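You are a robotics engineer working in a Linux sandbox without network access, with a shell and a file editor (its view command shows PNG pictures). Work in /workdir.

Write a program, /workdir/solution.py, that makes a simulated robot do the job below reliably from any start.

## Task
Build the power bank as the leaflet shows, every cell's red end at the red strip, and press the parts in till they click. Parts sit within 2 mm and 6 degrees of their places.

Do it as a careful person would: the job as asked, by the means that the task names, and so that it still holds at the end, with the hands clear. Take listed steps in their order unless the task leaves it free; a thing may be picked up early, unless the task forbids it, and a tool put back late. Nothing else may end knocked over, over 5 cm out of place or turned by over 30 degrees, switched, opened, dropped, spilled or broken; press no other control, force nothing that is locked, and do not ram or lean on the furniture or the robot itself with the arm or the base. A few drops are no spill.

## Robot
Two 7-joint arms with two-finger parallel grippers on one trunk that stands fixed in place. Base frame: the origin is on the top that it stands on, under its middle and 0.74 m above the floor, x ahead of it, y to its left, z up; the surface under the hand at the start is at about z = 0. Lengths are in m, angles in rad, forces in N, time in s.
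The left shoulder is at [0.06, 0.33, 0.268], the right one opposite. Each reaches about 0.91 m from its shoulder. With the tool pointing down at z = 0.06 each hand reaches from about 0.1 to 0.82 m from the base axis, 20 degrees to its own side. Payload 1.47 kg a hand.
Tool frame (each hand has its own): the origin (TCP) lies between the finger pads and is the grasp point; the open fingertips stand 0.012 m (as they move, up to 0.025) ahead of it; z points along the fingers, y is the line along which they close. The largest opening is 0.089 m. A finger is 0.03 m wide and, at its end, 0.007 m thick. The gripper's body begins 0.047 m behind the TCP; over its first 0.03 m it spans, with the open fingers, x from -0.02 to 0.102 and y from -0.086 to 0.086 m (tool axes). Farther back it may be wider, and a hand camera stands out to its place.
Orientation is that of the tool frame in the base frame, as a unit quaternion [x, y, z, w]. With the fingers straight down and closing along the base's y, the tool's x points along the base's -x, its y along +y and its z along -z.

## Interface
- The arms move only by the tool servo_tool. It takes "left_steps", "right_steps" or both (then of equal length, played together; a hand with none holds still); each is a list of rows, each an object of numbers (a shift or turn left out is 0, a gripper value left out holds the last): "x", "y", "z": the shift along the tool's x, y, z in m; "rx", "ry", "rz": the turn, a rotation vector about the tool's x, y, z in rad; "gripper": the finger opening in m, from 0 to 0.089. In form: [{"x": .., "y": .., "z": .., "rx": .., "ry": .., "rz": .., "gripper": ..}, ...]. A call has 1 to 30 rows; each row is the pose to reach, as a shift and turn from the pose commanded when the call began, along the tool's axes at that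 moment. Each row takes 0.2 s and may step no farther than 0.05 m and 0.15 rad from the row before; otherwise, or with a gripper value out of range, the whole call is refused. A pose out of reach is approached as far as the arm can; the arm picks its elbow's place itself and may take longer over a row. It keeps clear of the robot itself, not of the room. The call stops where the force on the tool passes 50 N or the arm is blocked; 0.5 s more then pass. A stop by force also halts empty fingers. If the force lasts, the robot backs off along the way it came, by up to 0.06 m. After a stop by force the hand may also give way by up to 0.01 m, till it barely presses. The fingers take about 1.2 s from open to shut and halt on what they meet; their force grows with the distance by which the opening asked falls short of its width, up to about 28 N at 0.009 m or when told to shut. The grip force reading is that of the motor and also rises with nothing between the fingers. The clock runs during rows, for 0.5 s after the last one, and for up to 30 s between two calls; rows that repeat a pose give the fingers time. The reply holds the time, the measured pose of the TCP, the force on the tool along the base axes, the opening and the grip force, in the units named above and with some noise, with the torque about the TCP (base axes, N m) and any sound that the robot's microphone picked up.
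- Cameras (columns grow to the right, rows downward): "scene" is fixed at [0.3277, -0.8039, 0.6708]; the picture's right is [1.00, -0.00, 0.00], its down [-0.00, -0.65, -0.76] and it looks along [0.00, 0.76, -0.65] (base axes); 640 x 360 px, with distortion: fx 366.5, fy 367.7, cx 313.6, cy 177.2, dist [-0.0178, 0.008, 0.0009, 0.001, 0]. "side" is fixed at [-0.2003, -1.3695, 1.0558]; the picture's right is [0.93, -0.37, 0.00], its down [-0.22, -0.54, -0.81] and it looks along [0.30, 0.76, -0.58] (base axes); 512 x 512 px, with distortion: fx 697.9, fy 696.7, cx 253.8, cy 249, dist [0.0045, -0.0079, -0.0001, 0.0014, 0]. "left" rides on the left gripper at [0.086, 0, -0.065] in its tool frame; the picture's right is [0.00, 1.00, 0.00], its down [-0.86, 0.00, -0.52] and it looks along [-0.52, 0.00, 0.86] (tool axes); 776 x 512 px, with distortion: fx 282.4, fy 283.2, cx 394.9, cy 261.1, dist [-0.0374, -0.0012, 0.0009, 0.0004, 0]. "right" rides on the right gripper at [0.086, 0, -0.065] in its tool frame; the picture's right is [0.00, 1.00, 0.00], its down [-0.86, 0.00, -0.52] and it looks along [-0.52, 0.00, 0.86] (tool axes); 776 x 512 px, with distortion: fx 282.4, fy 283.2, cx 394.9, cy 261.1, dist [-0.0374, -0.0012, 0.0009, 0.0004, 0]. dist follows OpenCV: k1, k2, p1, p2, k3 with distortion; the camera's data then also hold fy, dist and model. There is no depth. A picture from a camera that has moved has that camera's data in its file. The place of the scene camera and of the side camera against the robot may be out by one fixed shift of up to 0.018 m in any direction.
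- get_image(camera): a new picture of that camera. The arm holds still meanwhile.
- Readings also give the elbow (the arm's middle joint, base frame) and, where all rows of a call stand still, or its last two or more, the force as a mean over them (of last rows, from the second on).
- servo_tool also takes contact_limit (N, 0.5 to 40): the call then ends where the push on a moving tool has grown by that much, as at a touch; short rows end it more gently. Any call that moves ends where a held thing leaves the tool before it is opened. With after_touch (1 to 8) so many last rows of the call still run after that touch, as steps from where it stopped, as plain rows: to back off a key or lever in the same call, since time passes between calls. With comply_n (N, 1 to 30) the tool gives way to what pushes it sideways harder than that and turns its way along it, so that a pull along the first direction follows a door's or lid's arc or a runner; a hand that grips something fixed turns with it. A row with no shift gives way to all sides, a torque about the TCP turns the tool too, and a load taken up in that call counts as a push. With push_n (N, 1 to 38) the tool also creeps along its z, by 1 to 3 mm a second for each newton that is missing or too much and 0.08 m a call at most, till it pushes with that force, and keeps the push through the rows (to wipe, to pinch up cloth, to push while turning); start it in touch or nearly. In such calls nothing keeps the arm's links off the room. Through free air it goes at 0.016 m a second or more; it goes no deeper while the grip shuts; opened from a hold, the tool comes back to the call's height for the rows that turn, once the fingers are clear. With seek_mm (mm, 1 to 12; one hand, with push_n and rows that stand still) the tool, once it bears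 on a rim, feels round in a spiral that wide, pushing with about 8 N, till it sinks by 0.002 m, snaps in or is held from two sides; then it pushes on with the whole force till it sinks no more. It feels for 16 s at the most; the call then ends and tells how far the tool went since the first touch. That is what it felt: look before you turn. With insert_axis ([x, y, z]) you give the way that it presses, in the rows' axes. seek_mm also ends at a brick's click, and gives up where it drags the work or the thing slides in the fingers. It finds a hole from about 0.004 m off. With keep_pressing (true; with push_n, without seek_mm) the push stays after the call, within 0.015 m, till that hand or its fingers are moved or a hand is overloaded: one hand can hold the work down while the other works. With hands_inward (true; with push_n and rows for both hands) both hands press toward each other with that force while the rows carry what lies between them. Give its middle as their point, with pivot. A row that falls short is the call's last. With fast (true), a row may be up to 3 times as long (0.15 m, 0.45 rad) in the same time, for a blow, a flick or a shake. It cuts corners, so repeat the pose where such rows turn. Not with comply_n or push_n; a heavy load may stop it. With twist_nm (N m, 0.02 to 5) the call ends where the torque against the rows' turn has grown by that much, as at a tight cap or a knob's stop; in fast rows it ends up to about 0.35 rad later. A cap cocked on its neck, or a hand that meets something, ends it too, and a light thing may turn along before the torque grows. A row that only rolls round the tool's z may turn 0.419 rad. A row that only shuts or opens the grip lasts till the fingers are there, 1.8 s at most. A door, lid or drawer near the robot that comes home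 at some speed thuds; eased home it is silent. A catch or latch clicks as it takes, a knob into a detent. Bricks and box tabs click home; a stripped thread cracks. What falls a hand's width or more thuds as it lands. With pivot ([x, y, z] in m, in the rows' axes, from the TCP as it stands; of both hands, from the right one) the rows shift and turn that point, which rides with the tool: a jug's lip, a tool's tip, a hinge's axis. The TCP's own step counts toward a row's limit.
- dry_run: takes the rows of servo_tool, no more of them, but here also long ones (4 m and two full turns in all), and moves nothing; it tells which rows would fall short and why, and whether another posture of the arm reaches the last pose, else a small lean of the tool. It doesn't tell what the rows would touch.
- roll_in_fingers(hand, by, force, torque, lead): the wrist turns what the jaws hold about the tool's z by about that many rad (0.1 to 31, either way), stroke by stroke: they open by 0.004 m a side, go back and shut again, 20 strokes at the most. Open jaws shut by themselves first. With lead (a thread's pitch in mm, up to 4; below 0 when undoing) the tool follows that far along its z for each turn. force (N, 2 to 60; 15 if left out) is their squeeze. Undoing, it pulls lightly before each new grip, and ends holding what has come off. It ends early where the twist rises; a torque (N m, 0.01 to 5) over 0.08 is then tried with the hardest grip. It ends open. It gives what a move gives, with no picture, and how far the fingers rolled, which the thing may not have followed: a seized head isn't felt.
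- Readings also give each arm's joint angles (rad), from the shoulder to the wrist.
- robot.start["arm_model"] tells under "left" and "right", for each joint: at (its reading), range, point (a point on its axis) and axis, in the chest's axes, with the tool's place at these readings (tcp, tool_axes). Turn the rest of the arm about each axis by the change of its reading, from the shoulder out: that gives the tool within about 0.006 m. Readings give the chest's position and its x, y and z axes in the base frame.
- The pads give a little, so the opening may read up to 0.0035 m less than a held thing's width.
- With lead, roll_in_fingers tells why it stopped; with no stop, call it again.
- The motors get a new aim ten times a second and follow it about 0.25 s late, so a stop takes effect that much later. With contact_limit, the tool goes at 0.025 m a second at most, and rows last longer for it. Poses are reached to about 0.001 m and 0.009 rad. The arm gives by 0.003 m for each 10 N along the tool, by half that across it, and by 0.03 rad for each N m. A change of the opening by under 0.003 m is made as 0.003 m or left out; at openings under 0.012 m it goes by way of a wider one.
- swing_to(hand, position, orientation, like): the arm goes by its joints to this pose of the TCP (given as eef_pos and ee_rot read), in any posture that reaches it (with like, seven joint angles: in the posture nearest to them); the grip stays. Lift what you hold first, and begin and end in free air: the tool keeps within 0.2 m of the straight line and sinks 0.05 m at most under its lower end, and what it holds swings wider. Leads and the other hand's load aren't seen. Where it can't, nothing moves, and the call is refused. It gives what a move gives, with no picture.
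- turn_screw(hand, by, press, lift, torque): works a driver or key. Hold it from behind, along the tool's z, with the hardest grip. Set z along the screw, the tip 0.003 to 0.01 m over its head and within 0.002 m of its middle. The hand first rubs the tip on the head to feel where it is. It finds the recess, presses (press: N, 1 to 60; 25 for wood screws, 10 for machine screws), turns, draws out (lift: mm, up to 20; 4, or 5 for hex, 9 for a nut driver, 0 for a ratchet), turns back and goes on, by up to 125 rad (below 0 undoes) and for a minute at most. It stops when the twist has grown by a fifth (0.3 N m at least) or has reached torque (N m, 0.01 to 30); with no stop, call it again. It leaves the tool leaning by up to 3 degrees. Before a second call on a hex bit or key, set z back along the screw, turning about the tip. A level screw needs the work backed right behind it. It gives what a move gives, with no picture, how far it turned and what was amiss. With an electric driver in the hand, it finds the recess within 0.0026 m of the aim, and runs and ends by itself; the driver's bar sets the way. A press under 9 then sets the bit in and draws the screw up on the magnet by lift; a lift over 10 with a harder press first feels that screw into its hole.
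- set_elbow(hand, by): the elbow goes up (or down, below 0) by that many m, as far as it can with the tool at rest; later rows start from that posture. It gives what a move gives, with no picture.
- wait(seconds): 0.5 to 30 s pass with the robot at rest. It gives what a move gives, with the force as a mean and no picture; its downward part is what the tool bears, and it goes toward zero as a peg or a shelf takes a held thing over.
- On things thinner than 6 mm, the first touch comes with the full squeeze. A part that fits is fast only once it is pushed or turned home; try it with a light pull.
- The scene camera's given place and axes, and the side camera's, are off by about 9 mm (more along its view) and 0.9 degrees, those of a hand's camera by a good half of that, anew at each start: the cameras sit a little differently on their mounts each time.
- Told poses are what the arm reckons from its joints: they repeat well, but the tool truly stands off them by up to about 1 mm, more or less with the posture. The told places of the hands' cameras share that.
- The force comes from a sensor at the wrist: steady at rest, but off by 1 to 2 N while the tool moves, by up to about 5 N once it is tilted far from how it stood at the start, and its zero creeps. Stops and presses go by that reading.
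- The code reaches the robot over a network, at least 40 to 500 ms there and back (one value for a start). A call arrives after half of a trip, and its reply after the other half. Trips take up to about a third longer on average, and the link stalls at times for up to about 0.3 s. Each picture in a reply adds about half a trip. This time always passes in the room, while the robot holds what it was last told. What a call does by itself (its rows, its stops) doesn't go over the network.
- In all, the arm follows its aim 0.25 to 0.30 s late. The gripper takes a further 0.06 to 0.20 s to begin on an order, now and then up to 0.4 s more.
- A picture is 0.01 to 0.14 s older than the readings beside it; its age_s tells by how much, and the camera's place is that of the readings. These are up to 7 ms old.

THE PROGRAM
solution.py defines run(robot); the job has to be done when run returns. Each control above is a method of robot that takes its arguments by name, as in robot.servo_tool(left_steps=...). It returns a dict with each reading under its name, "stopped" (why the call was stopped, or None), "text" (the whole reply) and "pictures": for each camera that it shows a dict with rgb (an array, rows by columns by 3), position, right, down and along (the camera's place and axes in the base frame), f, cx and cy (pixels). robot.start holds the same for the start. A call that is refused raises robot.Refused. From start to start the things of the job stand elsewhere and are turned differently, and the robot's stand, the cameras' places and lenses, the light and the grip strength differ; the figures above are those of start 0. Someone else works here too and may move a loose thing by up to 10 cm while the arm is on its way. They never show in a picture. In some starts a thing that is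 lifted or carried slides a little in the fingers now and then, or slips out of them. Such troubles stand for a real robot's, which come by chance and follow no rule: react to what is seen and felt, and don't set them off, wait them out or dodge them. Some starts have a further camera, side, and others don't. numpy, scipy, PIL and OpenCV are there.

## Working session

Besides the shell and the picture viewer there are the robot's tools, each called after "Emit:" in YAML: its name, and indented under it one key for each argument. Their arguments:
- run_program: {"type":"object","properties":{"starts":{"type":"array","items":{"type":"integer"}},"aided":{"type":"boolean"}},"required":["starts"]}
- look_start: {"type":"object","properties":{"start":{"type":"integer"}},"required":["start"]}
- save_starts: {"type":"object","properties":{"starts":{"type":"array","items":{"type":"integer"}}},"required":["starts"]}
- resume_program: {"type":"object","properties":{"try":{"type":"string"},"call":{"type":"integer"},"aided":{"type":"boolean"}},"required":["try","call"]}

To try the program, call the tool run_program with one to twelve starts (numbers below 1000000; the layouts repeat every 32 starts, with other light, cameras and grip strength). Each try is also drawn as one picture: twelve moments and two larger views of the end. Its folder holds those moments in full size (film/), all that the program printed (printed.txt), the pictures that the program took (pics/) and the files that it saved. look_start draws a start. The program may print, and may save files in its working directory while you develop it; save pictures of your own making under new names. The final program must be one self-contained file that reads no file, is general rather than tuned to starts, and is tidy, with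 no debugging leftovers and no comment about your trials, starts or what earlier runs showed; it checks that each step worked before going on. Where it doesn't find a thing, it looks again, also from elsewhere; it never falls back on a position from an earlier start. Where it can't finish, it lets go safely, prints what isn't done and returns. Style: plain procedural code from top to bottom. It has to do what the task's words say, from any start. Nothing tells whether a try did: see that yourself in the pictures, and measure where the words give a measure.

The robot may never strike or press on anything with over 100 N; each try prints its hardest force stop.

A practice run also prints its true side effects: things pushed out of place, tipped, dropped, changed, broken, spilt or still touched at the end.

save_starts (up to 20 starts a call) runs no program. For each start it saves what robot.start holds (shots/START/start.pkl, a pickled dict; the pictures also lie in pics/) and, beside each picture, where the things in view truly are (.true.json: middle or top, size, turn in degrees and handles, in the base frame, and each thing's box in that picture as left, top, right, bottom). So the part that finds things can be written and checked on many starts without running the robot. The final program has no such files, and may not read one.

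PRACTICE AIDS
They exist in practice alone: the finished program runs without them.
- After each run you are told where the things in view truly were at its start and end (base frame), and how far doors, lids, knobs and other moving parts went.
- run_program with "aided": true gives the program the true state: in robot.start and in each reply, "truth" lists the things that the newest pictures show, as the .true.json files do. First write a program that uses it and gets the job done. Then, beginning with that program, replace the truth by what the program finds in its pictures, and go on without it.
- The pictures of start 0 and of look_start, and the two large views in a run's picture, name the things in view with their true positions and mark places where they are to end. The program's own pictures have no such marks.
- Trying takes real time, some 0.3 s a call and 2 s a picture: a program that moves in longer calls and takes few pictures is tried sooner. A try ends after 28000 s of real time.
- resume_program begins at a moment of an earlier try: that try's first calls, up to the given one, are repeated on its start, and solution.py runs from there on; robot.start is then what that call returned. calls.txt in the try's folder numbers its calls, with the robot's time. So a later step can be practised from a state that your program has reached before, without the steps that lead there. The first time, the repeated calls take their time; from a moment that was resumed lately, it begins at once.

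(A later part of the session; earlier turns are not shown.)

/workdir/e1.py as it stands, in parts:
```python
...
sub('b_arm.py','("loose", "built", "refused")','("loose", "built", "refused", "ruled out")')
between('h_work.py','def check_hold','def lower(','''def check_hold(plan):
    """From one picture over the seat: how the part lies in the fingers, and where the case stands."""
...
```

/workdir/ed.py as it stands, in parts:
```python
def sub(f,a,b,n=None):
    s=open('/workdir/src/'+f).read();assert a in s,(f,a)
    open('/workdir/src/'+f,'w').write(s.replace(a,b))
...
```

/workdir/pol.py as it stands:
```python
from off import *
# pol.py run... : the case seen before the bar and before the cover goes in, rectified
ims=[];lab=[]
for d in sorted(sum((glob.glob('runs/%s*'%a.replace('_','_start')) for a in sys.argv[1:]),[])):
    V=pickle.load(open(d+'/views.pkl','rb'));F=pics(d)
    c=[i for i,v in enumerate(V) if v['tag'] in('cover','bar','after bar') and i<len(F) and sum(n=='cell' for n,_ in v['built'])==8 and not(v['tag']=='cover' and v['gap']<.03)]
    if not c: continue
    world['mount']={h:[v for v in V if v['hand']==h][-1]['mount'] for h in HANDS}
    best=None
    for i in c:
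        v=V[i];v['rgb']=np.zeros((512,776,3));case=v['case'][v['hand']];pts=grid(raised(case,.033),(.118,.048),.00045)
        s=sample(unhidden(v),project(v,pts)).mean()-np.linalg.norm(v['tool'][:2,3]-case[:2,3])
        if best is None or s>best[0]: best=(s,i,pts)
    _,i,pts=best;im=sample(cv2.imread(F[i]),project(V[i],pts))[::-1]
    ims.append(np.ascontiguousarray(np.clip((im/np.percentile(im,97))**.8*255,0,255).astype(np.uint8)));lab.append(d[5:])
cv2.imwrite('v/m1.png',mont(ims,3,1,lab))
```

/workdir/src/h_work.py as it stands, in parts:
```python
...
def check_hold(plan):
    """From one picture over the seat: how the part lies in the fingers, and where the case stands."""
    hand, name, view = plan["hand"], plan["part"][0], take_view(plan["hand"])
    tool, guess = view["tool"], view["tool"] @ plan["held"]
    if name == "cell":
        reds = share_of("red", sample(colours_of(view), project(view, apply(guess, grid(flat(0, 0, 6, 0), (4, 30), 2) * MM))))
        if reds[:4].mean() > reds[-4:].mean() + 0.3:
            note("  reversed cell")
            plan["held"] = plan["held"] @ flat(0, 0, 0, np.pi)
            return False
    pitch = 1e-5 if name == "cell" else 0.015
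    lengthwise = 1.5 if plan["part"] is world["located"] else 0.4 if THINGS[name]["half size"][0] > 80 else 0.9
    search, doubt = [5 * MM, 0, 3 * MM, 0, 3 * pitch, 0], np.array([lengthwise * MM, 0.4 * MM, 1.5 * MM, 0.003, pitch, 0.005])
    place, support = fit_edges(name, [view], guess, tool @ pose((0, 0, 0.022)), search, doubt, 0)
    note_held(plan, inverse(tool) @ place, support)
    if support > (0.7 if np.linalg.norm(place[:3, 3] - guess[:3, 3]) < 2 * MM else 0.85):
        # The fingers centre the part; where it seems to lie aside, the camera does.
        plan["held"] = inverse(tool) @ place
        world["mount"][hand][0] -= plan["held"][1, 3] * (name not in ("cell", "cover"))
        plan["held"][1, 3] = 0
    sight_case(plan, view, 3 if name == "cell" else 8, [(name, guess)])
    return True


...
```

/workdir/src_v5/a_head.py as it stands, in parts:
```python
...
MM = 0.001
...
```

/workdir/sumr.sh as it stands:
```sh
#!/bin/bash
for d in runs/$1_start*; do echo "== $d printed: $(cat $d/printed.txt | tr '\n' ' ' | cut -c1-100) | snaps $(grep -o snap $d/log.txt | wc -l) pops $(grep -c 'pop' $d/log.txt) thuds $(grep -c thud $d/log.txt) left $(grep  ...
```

```bash
cd /workdir; export OMP_NUM_THREADS=1; ./sumr.sh 048 150 | grep -v "located" | cut -c1-200; python3 pol.py 048; cp -r src src_v6
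```

```text
== runs/048_start156 printed:  | snaps 12 pops 0 thuds 0 left 0 LOST 0 MISSED 0 placed 0 drag 0 handover 0 reach 0 noreach 0
== runs/048_start157 printed:  | snaps 12 pops 0 thuds 0 left 3 LOST 3 MISSED 0 placed 3 drag 0 handover 1 reach 0 noreach 0
 white strip : !! 132 right stopped in row 13 (right hand): the held thing left the tool; the commanded pose is now the measured one
 white strip : look round LOST [ 285.5 -200.1 72.8]
 plate call : !! 311 right stopped in row 2 (right hand): the held thing left the tool; the commanded pose is now the measured one
 plate call : look round LOST [ 208. -607.9 75.3]
 cell call : !! 522 right stopped in row 6 (right hand): the held thing left the tool; the commanded pose is now the measured one
 cell call : look round LOST [313.9 22. 41.7]
== runs/048_start158 printed:  | snaps 12 pops 0 thuds 0 left 0 LOST 1 MISSED 1 placed 4 drag 0 handover 0 reach 0 noreach 1
 cell call : MISSED op 0.0
 cell call : look round LOST [153.4 -20.2 8.7]
== runs/048_start159 printed:  | snaps 12 pops 0 thuds 0 left 5 LOST 9 MISSED 2 placed 1 drag 0 handover 1 reach 0 noreach 0
 plate call : !! 225 right stopped in row 2 (right hand): the held thing left the tool; the commanded pose is now the measured one
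 plate call : look round LOST [ 279.4 -439.8 74.5]
 key call : !! 325 right stopped in row 6 (right hand): the held thing left the tool; the commanded pose is now the measured one
 key call : look round LOST [ 263. -388.6 52.2]
 key call : MISSED op 0.0
 key call : look round LOST [ 263.3 -390.4 13.8]
 key call : look round LOST [209.1 -33. 12.9]
 cell call : !! 482 left stopped in row 6 (left hand): the held thing left the tool; the commanded pose is now the measured one
 cell call : look round LOST [399. 445.4 64.2]
 cell call : !! 600 left stopped in row 5 (left hand): the held thing left the tool; the commanded pose is now the measured one
 cell call : look round LOST [347.9 182.4 65.7]
 cell call : MISSED op 77.3
 cell call : look round LOST [317. 372.9 13.4]
 cell call : !! 714 left stopped in row 15 (left hand): the held thing left the tool; the commanded pose is now the measured one
 cell call : look round LOST [398.8 204.4 65.3]
 cover call : look round LOST [320.4 -20.4 55.4]
== runs/048_start173 printed:  | snaps 12 pops 0 thuds 0 left 0 LOST 1 MISSED 1 placed 3 drag 0 handover 0 reach 0 noreach 2
 cell call : MISSED op 16.0
 cell call : look round LOST [ 62. 214.4 8.7]
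== runs/048_start184 printed:  | snaps 12 pops 0 thuds 0 left 4 LOST 5 MISSED 1 placed 2 drag 0 handover 0 reach 0 noreach 5
 cell call : !! 616 left stopped in row 5 (left hand): the held thing left the tool; the commanded pose is now the measured one
 cell call : look round LOST [148. 499.6 67.2]
 bar call : !! 684 left stopped in row 15 (left hand): the held thing left the tool; the commanded pose is now the measured one
 bar call : look round LOST [321.5 297.2 59.3]
 cover call : !! 741 left stopped in row 6 (left hand): the held thing left the tool; the commanded pose is now the measured one
 cover call : look round LOST [323.4 -59.9 53.8]
 cover call : !! 765 left stopped in row 5 (left hand): the held thing left the tool; the commanded pose is now the measured one
 cover call : look round LOST [324. -60.9 44.9]
 cover call : MISSED op 0.0
 cover call : look round LOST [113.2 628.1 15.8]
== runs/048_start186 printed:  | snaps 12 pops 0 thuds 0 left 1 LOST 1 MISSED 0 placed 4 drag 0 handover 0 reach 0 noreach 0
 bar call : !! 717 right stops so far: 1, the hardest at 50 N stopped in row 14 (right hand): the held thing left the tool; the commanded pose is now 
 bar call : look round LOST [319. -1.7 59.6]
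== runs/048_start187 printed:  | snaps 12 pops 0 thuds 0 left 0 LOST 2 MISSED 1 placed 1 drag 0 handover 0 reach 0 noreach 0
 cell call : MISSED op 0.0
 cell call : look round LOST [ 94.3 167.2 8.7]
 bar call : look round LOST [ 317.8 -204.4 39. ]
```

View /workdir/v/m1.png

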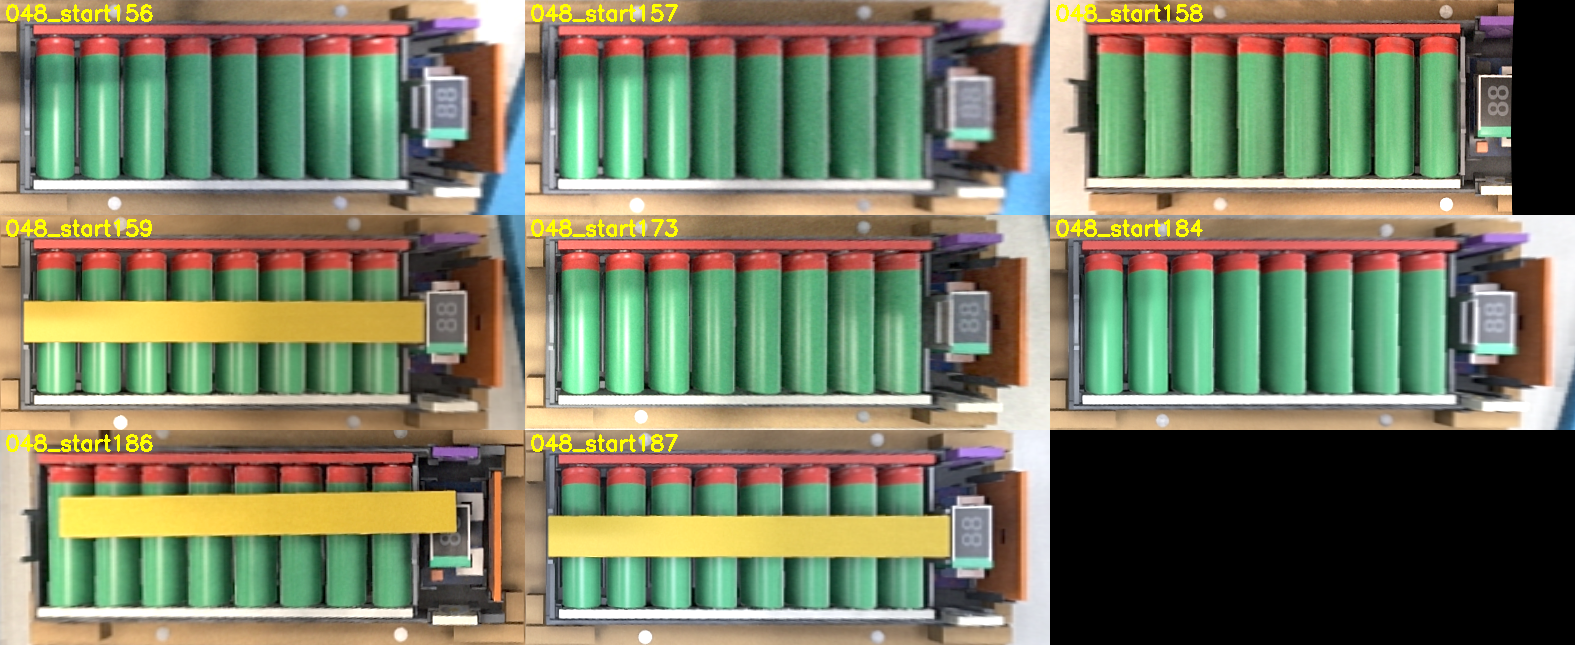

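```bash
cd /workdir; grep -n -m1 -B9 -A4 "hardest" runs/048_start186/log.txt | cut -c1-230; echo; sed -n '/^plan bar/,$p' runs/048_start187/notes.txt | cut -c1-140 | head -34; echo; sed -n '/^plan cover/,$p' runs/048_start159/notes.txt | cut -c1-140;  echo; sed -n '/^plan cover/,$p' runs/048_start184/notes.txt | cut -c1-140
```

```text
486-  in above -0.1 [ 0.1  0.2 12.4  0.1] [-0.3  0.4 -0.6] call 440
487- mv 441 l t809 at [320.3  72.5  53.1] miss [-0.1 -0.1 -0.3  1.1 -2.9  1.6] F [-0.3  0.3 -0.3] op 74.9    q -0.1 0.0 0.9 2.6 -0.0 0.5 -0.8
488- mv 442 l t811 at [320.3  72.9  77.6] miss [-0.1  0.3 -0.5  0.9 -2.3  1.2] F [-0.4  0.2 -0.5] op 74.9    q -0.2 -0.1 1.0 2.6 0.2 0.6 -0.9
489- mv 443 l t812 at [320.3  72.1  92. ] miss [-0.1 -0.6 -0.2  0.7 -1.8  1. ] F [-0.3  0.5 -0.3] op 74.9    q -0.1 -0.2 0.9 2.6 0.2 0.7 -0.9
490- mv 445 l t816 at [320.7  73.7  91.6] miss [ 0.3  0.1 -0.6  0.   4.  -2.6] F [-0.4  0.2 -0.3] op 74.9    q -0.4 -0.3 1.2 2.6 0.4 0.7 0.5
491- mv 446 l t818 at [320.7  73.5  91.6] miss [ 0.3 -0.1 -0.5  0.   3.2 -2.1] F [-0.3  0.3 -0.2] op 0.0    q -0.4 -0.3 1.2 2.6 0.4 0.7 0.5
492- mv 447 l t820 at [319.8  73.7  69. ] miss [-0.6  0.1 -0.2  0.   4.  -2.6] F [-0.4  0.5 -0.3] op 0.0    q -0.5 -0.1 1.3 2.6 0.3 0.6 0.6
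493- mv 448 l t822 at [320.5  74.   57.3] miss [ 0.1  0.4  5.1 -0.  -4.  -2.6] F [-0.5  0.   0.7] op 0.0 {'contact_limit': 3} STOP  q -0.7 -0.1 1.4 2.6 0.1 0.5 0.7
494-  press cell True proud 0.1
495: mv 449 l t823 at [322.4  71.3  57.5] miss [ 1.9 -2.7  0.2  6.  -2.   2. ] F [-0.9 -0.5  1.7] op 0.0 {'push_n': 14} STOP heard: snap | stops so far: 1, the hardest at 50 N q -0.7 0.0 1.5 2.6 -0.1 0.5 0.8
496-  push 14 1 57.5
497- mv 450 l t825 at [321.1  73.9 109.9] miss [ 0.7  0.3 -0.1  4.   4.  -0.6] F [-0.3  0.2 -0.1] op 0.0   stops so far: 1, the hardest at 50 N q -0.3 -0.3 1.1 2.6 0.4 0.8 0.5
498- view 70 left after cell
499-  after 

plan bar call 619 t953 right cost 20.8 w18 room 30.1 gap 30 p0  [ 287.5 -560.7   17. ] r324 tw-0.6 lean 0.00 0.00
  case 4 [-0.3  0.2  0.1  0. ] view 99
plan bar call 622 t959 right cost 20.7 w18 room 30.1 gap 30 p0  [ 287.5 -560.7   17. ] r324 tw-0.6 lean 0.00 0.00
  close 0.035 [ 287.2 -560.    16. ] 101 s1.00 ;
plan bar call 629 t965 right cost 20.2 w18 room 29.6 gap 30 p0  [ 287.2 -560.    16. ] r323 tw-0.6 lean 0.00 0.00
  short [ 0.3 -0.1 -0.7] False
  held [-0.1 -0.  -0.3 -0.  -0.3  0. ] s1.00 op 17.9 
  case 4 [-0.3  0.2  0.   0. ] view 102
  in above 2.5 [-0.1  0.3  3.   0. ] [ 0.5  1.4 -0.3] call 642
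  in above 2.0 [ 1.8 -2.1  2.5  0. ] [0.4 0.1 0.2] call 643
  look round LOST [ 317.8 -204.4   39. ]
  located bar s0.98 [ 320.2 -202.    35.2] yaw -90 tilt 0 None view 103
  close 0 [ 320.1 -202.    35.5] -90 s1.00 ;
plan cover call 656 t999 right cost 20.9 w16 room 67.2 gap 28 p0  [ 380.  -544.7   20. ] r385 tw2.4 lean 0.00 0.00
  case 4 [-0.4  0.1  0.3  0. ] view 107
plan cover call 659 t1009 right cost 20.7 w16 room 67.2 gap 28 p0  [ 380.  -544.7   20. ] r385 tw2.4 lean 0.00 0.00
  close 0.035 [ 379.1 -542.5   23.5] -79 s1.00 ;
plan cover call 666 t1016 right cost 20.2 w16 room 68.6 gap 28 p0  [ 379.1 -542.5   23.5] r383 tw2.3 lean 0.00 0.00
  short [-0.3 -0.2  0.1] False
  held [-0.3 -0.5 -0.6 -0.   0.2  0.1] s0.83 op 16.0 
  case 0 [ 0.  0.  0. -0.] view 110
  in above 5.0 [-0.7  0.2  5.5  0.1] [ 0.7  0.4 -1. ] call 678
  in above 2.2 [-0.2  0.   2.7  0.1] [ 1.3 -0.3  1. ] call 679
  push 16 0 74.6
  press cover True proud 1.1
  push 14 1 84.4
  after 

plan cover call 870 t1427 right cost 20.7 w16 room 68.6 gap 28 p0  [ 416.  -321.3   20. ] r356 tw-1.4 lean 0.00 0.00
  case 4 [ 0.1 -0.1  0.1 -0. ] view 136
plan cover call 874 t1436 right cost 20.9 w16 room 68.6 gap 28 p0  [ 416.  -321.3   20. ] r356 tw-1.4 lean 0.00 0.00
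  close 0.035 [ 414.8 -320.6   23.5] 103 s1.00 ;
plan cover call 881 t1446 right cost 20.2 w16 room 67.0 gap 28 p0  [ 414.8 -320.6   23.5] r355 tw-1.4 lean 0.00 0.00
  short [ 0.1 -0.5 -0.1] False
  held [-3.9 -0.2 -1.  -0.   1.9 -0.1] s0.58 op 15.9 
  case 0 [ 0.  0.  0. -0.] view 139
  in above 16.2 [ 0.5  0.6 16.7 -0.2] [-0.1  0.3  0.1] call 893
  look round LOST [320.4 -20.4  55.4]
  located cover s0.73 [319.8 -19.4  32.8] yaw -90 tilt 0 None view 140
  close 0 [319.9 -20.1  40.6] -90 s0.90 ;
  press cover True proud 1.1
  push 14 0 85.4
  push 22 1 84.4
  after 

plan cover call 727 t1110 left cost 20.7 w16 room 66.7 gap 28 p0  [323.  -59.4  20. ] r470 tw2.3 lean 0.00 0.00
  close 0.035 [323.4 -60.1  23.4] -106 s1.00 ;
plan cover call 734 t1118 left cost 20.2 w16 room 69.0 gap 28 p0  [323.4 -60.1  23.4] r471 tw2.3 lean 0.00 0.00
  short [0.7 0.1 0.4] False
!! 741 left  stopped in row 6 (left hand): the held thing left the tool; the commanded pose is now the measured one
  look round LOST [323.4 -59.9  53.8]
  located cover s0.93 [324.5 -60.3  14.9] yaw -106 tilt 0 None view 118
  close 0 [324.1 -60.5  22.5] -106 s0.98 ;
plan cover call 755 t1152 left cost 0.2 w16 room 69.6 gap 28 p0  [324.1 -60.5  22.5] r471 tw2.3 lean 0.00 0.00
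  still there [0. 0. 0.] 0.68
plan cover call 758 t1169 left cost 0.2 w16 room 69.6 gap 28 p0  [324.1 -60.5  22.5] r471 tw2.3 lean 0.00 0.00
  short [0.  0.1 0.3] False
!! 765 left  stopped in row 5 (left hand): the held thing left the tool; the commanded pose is now the measured one
  look round LOST [324.  -60.9  44.9]
  located cover s0.93 [324.6 -61.   14.7] yaw -106 tilt 0 None view 123
  close 0 [324.3 -60.8  22.4] -106 s0.97 ;
plan cover call 779 t1202 left cost 0.2 w16 room 69.8 gap 28 p0  [324.3 -60.8  22.4] r472 tw2.3 lean 0.00 0.00
  still there [0. 0. 0.] 0.66
plan cover call 782 t1219 left cost 0.2 w16 room 69.8 gap 28 p0  [324.3 -60.8  22.4] r472 tw2.3 lean 0.00 0.00
  short [-0.2  0.   0.6] False
  held [-0.9  0.4 -5.2  0.  -0.2 -0. ] s0.78 op 16.0 
  case 0 [ 0. -0.  0. -0.] view 128
  in above 7.8 [-0.  -0.2  8.3  0.2] [-0.6 -0.6  0.3] call 794
  in above 7.7 [-0.  -0.1  8.2  0.2] [-0.9 -0.9  0.3] call 795
  in above 7.7 [-0.7 -0.6  8.2  0.4] [-1.4 -0.5  3. ] call 796
  in above 7.7 [-0.2 -0.   8.2  0.4] [-0.6 -0.5  0.6] call 797
  in above 7.8 [-0.9 -0.4  8.3  0.4] [-1.7  0.5  3.8] call 798
  in above 7.9 [ 0.1 -0.1  8.4  0.2] [-0.7 -0.3  1. ] call 799
  in above 7.7 [-0.9 -0.3  8.2  0.2] [-1.7  0.1  3.5] call 800
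  held [-1.   0.4 -5.2  0.  -0.2 -0.1] s0.78 op 16.0 
  case 0 [ 0. -0.  0. -0.] view 129
  in above 10.7 [-3.1 -0.7 11.2 -0.1] [-0.8 -0.2 -0.6] call 807
  in above 8.2 [-1.2 -0.3  8.7 -0.1] [-1.9 -4.   1.6] call 808
  in above 7.8 [-1.1 -0.5  8.3 -0.2] [-1.7 -3.5  3.6] call 810
  in above 8.0 [-0.7 -0.4  8.5 -0.1] [-1.3 -2.9  1.5] call 812
  in above 7.5 [-0.9 -0.8  8.  -0.1] [-1.3 -0.6  4. ] call 814
  in above 7.7 [-0.5 -0.6  8.2 -0.2] [ 0.5 -0.9  0.3] call 815
  in above 7.5 [-0.9 -0.7  8.  -0.1] [-1.4 -0.5  3.7] call 816
  held [-0.7  0.4 -5.4  0.  -0.3  0. ] s0.78 op 16.0 
  case 0 [ 0. -0.  0. -0.] view 130
  in above 17.1 [ 1.9  0.6 17.6  0.4] [-0.6 -0.9  0.1] call 822
  in above 16.5 [ 2.7  0.7 17.   0.4] [-1.1 -1.9  3. ] call 823
  in above 9.8 [ 1.1 -0.7 10.3  0.4] [-1.1  4.6  0.4] call 824
  in above 9.1 [1.  0.  9.6 0.4] [-1.6  4.2  1.1] call 826
  in above 7.7 [ 0.4 -0.9  8.2  0.4] [-1.8  1.7  3.4] call 828
  in above 8.0 [ 0.7 -0.4  8.5  0.4] [-0.5  0.   0.6] call 830
  in above 7.3 [ 0.  -0.9  7.8  0.2] [-1.6  0.7  4.8] call 831
  set down [112.  627.8  48.8]
  placed [112.9 628.2  23.1]
plan cover call 842 t1317 left cost 20.1 w16 room 1023.0 gap 28 p0  [112.9 628.2  15.5] r303 tw0.2 lean 0.00 0.00
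  close 0.035 [113.2 628.1  15.8] -90 s1.00 ;
plan cover call 848 t1320 left cost 20.2 w16 room 1023.3 gap 28 p0  [113.2 628.1  15.8] r303 tw0.2 lean 0.00 0.00
  short [-0.1 -0.   0.2] False
  MISSED op 0.0
  look round LOST [113.2 628.1  15.8]
  located cover s0.85 [160.4 598.2   7.8] yaw -91 tilt 0 None view 133
  close 0 [160.6 597.8  15.4] -91 s0.99 ;
plan cover call 869 t1351 left cost 0.9 w16 room 1022.9 gap 28 p0  [160.6 597.8  15.4] r286 tw0.3 lean 0.00 0.00
  still there [0. 0. 0.] 0.59
plan cover call 872 t1372 left cost 0.2 w16 room 1022.9 gap 28 p0  [160.6 597.8  15.4] r286 tw0.3 lean 0.00 0.00
  short [0.3 0.4 0.3] False
  held [-1.5  0.6  1.   0.   0.  -0. ] s0.78 op 16.0 
  case 0 [ 0. -0.  0. -0.] view 138
  in above 6.3 [-0.4 -0.   6.8 -0.1] [-0.7  0.  -1. ] call 884
  in above 2.3 [-0.5  0.3  2.8  0.1] [-3.2  1.2  0.7] call 885
  push 16 1 72.1
```

```bash
cd /workdir; python3 -m black --version 2>&1 | head -1; python3 -m pyflakes --version 2>&1 | head -1; python3 -m pycodestyle --version 2>&1 | head -1; cat > e2.py <<'E'
from ed import *
sub('h_work.py','''    if support > (0.7 if np.linalg.norm(place[:3, 3] - guess[:3, 3]) < 2 * MM else 0.85):''','''    slid = np.linalg.norm(place[:3, 3] - guess[:3, 3]) > 2 * MM
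    if support > (0.85 if slid and name != "cover" else 0.7):''')
E
python3 e2.py; cd src; for f in a_head k_things b_arm c_see d_case e_fit e_loc f_look g_plan h_work; do awk -v f=$f 'length>120 && $1 !~ /^note/ {n++} END{print f,n+0}' $f.py; done; for f in k_things b_arm c_see d_case e_fit; do awk -v f=$f 'length>120 && $1 !~ /^note/ {print f":"NR":"$0}' $f.py; done
```

```text
python3.13: No module named black
python3.13: No module named pyflakes
python3.13: No module named pycodestyle
a_head 0
k_things 5
b_arm 2
c_see 3
d_case 2
e_fit 2
e_loc 11
f_look 8
g_plan 21
h_work 13
k_things:29:        "body": [("orange", (110, 42, 7.75), (0, 0, -7.75)), ("", (45, 16, 0), (0, 0, 0)), ("dark", (36, 7, 0), (0, 0, 21.5)),
k_things:40:        "body": [("green", (8.8, 32.5, 7), (0, 0, 0)), ("red", (8.8, 4, 7), (0, 28.5, 0)), ("green", (8.8, 24, 7), (0, -4, 0))],
k_things:74:        "body": [("white", (9, 14, 4), (0, 0, -4)), ("dark", (7.5, 10.5, 0), (0, 1.2, 0)), ("green", (9, 2, 4), (0, -12, -4))],
k_things:85:        "body": [("white", (10, 2, 9.5), (0, 0, -9.5)), ("", (5.5, 2, 5.5), (0, 0, -9.5)), ("yellow", (1.4, 2, 1.4), (0, 0, -9.5))],
k_things:89:ALIKE_TURNS = [pose(turn=(0, quarters * np.pi / 2, 0)) @ flat(0, 0, 0, yaw) for quarters in (0, 2, 1, -1) for yaw in (0, np.pi)]
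b_arm:166:        like = np.array([bearing - 1.95 * posture, 0.37, 2.27 * posture, 2.05, 2.6 * posture, -0.89, -2.6 * posture - twist])
b_arm:213:    world.update({key: {} for key in ("aim", "posture", "parked", "case", "mean case", "sighted", "last hold", "holds", "holders")})
c_see:126:    """Slides and turns the thing's top view over an area; gives its likeliest poses outside the things already taken."""
c_see:138:            score = np.mean([cv2.filter2D(shares, -1, top_view_kernel(thing, paint, yaw, extent), borderType=cv2.BORDER_CONSTANT)
c_see:146:            best[(np.abs(apply(inverse(place), points)[..., :2]) / MM < np.add(THINGS[other]["half size"], 6)).all(-1)] = -9
d_case:52:    change = least_squares(lambda x: np.r_[misses(x).ravel() / 0.3, x / doubt], np.zeros(6), loss="soft_l1", x_scale=doubt).x
d_case:63:            result += [(project(view, places[numbers], camera) - pixels).ravel() / 0.2, slack[:3] / 0.0004, slack[3:] / 0.001]
e_fit:50:        along = np.cross(normals, [0, 0, 1]) if name != "cell" else np.where(normals[:, 1:2] == 0, [0, 1, 0], np.cross(points, [0, 1, 0]) * 100)
e_fit:100:    place, support = max((fit_edges(name, views, guess, guess, search, doubt) for guess in guesses), key=lambda fit: fit[1])
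```

```bash
cd /workdir/src; for f in e_loc f_look g_plan h_work; do awk -v f=$f 'length>120 && $1 !~ /^note/ {print f":"NR":"$0}' $f.py; done
```

```text
e_loc:18:                inside = lambda others, slack: any((np.abs(point - middle) < np.add(size, slack)).all() for _, size, middle in others)
e_loc:32:            found += [((centre + sum(normals) * half + np.eye(3)[along] * offset) * MM, *normals) for offset in spread(half[along], 9)]
e_loc:47:        shares = [np.abs(kind.startswith("not ") - share_of(kind.replace("not ", ""), colours)).astype(np.float32) for kind in kinds]
e_loc:65:            weight = ((eye @ first.T - (rim * first).sum(1)) * (eye @ second.T - (rim * second).sum(1)) < 0) * sample(clear, outer)
e_loc:79:    """Gives a function that tells how unlikely poses are: inside something, in mid-air, askew, or where grips met nothing."""
e_loc:82:    core = (corners(*[np.linspace(-size, size, 1 + int(size > 0) + 3 * int(size > 20)) for size in inner]) + centre) * MM
e_loc:96:        apart = [np.maximum(np.abs(apply_each(inverse(places), tips) / MM - centre) - half, 0) for tips in world["empty"]]
e_loc:106:    spots = np.concatenate([grid(flat(*near[:2, 3], height * MM, 0), (half, half), 2.5 * MM) for height in range(3, 46, 6)])
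e_loc:126:    return many_poses(random.choice(spots, count, p=odds / odds.sum()) - turns.apply(random.choice(points[paints == paint], count)), turns)
e_loc:167:    return improve(name, np.array([place] * 8), lambda poses: fine(poses) - doubt(poses), stages, random)[0], score + way(place)
e_loc:207:    fine, support = max((fit_edges(name, views, guess, guess, search, doubt) for guess in guesses), key=lambda fit: fit[1])
f_look:42:        world["table colour"] = {hand: table_colour([view for view in world["survey"] if view["hand"] == hand]) for hand in HANDS}
f_look:61:        found = find(name, world["survey"], (0.26, world["jig"][1][1, 3]), (reach, 0.41 + reach), len(open_seats(name)), taken)
f_look:62:        world["loose"] += [(name, as_supplied(name, place, world["jig"][1])) for place in found if to_leaflet(place[:3, 3]) > -0.1]
f_look:66:    """Renews what is known of such parts round this pose, and farther round if none is there; tells whether it saw one."""
f_look:69:        world["loose"] = [part for part in known if part[0] != name or np.abs(part[1][:2, 3] - middle).max() > half - 0.005]
f_look:102:        hand = min(HANDS, key=lambda hand: abs(np.linalg.norm(near[:2, 3] - SHOULDER[hand]) - 0.4) + 0.1 * world["parked"][hand])
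f_look:125:    """Looks for a part again: over the whole table from new places, round where it was last, in the case. Pauses at each find."""
f_look:133:        spots = [pose((0.1 * number * np.cos(turn), 0.1 * number * np.sin(turn), 0)) @ before for turn in (0, 2.1, -2.1)]
g_plan:33:    return (max(short, 0) / 0.01 + max(short - margin - 0.008, 0) / 0.0016 + max(radius - 0.5, 0) / 0.1 + max(into_leaflet, 0) / 0.005
g_plan:39:    points = [apply(world["case"]["left"], grid(flat((x0 + x1) / 2, side * (y0 + y1) / 2, top, 0), ((x1 - x0) / 2, (y1 - y0) / 2),
g_plan:71:    """The cost of the things in the fingers' way, the room in mm that is left, and the play that makes the best of it."""
g_plan:109:            grasp[:3, 3] = apply(grasp, (slide, 0, bite - half[inward] - tip_reach(width) / MM)) * MM - (0, 0, half[2] * MM)
g_plan:112:                holds.append({"cost": cost, "grasp": grasp, "spin": 0, "width": width, "rim": None, "thin": len(bites) == 1})
g_plan:126:            holds.append({"cost": 11 + abs(slide) / 8 - bite / 4, "grasp": inverse(place) @ tool, "spin": 0, "width": width,
g_plan:144:    fingers = corners(np.linspace(-0.015, 0.015, 7), (-inner - 0.008, -inner, inner, inner + 0.008), tip - np.arange(0, 0.07, 0.005))
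g_plan:155:                room = min(clearance(one["grasp"], one["width"], gripper_points(other)) for one, other in ((hold, first), (first, hold)))
g_plan:174:    """The pose from which the camera has the grasp in the middle of its picture, moved off the arm's foot if need be."""
g_plan:184:    hover, seated = hover_over(hand, tool, 0.12 if name == "cover" else 0.085), world["case"][hand] @ seat @ hold["grasp"]
g_plan:223:                effort += loyalty * bool(earlier and (hand != earlier["hand"] or distance(tool, earlier["tool"]) > 0.03))
g_plan:232:    """The frame, on the level of the part's underside, and the half size of the smallest rectangle round it from above."""
g_plan:242:    props, walls = (points[points[:, 2] > height] for height in (frame[2, 3] + 2.5 * MM, box_corners(*part)[:, 2].mean() + 2.5 * MM))
g_plan:249:            costs = [hold["cost"] + 1.5 * max(6 - clearance(pose(shift) @ tool, hold["width"], points) / MM, 0) for hold, _, tool in grasps]
g_plan:260:    for spot in corners(*[np.linspace(-1, 1, 5) * min(size + 2 * MM, 0.05) for size in half], [top - frame[2, 3] + tip_reach(0)]):
g_plan:264:                cost = max(3 - clearance(tool, 0, points, 0) / MM, 0) + 0.5 * np.abs(spot[:2] / half).sum() + 0.3 * abs(turn)
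g_plan:276:        bare &= (np.abs(apply(inverse(place), points)[..., :2]) / MM > np.maximum(THINGS[other]["half size"], 15)).any(-1)
g_plan:282:            space, tool = sample(room, (apply(spot, footprint) - points[0, 0])[..., :2] / step).min(), spot @ inverse(plan["held"])
g_plan:295:        place = flat(world["front"] + 0.02, 0, 0, swivel) @ pose(turn=(0, roll, 0)) @ pose(turn=onward) @ inverse(pose(middle))
g_plan:296:        bodies = np.concatenate([apply(place @ grasp, GRIPPER_BODY) for grasp in grasps] + [box_corners(plan["part"][0], place)])
g_plan:298:        if max(tool[2, 2] for tool in tools) < 0.1 and suits(giver, tools[0], plan["posture"]) and suits(taker, tools[1], 0):
h_work:105:        if plan["direct"] and name != "cell" and (posture != plan["posture"] or distance(sighted, plan["seated"]) > 0.04):
h_work:107:        elif not seen or distance(plan["hover"], world["aim"][hand]) > 0.035 or plan["posture"] != world["posture"][hand]:
h_work:133:        plan["held"] = pose(apply(inverse(measured(hand)), tool[:3, 3]) * (1, 0, not (touched and hold["thin"]))) @ plan["held"]
h_work:194:    """Passes a part that lay on its side or back to the other hand, which takes it from above; tells whether that worked."""
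h_work:229:        reds = share_of("red", sample(colours_of(view), project(view, apply(guess, grid(flat(0, 0, 6, 0), (4, 30), 2) * MM))))
h_work:236:    search, doubt = [5 * MM, 0, 3 * MM, 0, 3 * pitch, 0], np.array([lengthwise * MM, 0.4 * MM, 1.5 * MM, 0.003, pitch, 0.005])
h_work:278:        if not (carry(plan, carried_over(plan, world["case"][hand] @ seat @ inverse(plan["held"]))) and check_hold(plan)):
h_work:310:    if goal is None or not (carry(plan, carried_over(plan, goal)) and move(hand, raised(goal, 0.035), 0.015) and holding(plan)):
h_work:322:    top = apply(world["case"][hand] @ seat, (thing.get("grip shift", 0) * MM, 0, thing.get("peak", 0) * MM + tip_reach(0)))
h_work:368:    placed = set_down(plan, free_spots(plan, jig if from_above(plan["hold"]) else plan["part"][1], ["white"], handy)[:40:4])
h_work:372:        set_down(plan, free_spots(plan, measured(hand) @ plan["held"], ["white", "blue"], near)[:12] + [plan["part"][1]])
h_work:403:    """Puts such a part into an open seat and presses it home, and gives that seat; None if it fails or is only to go aside."""
h_work:450:    """Sets down on the bare table any cell that lies on the very edge of a mat, from where a nudge would roll it away."""
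```

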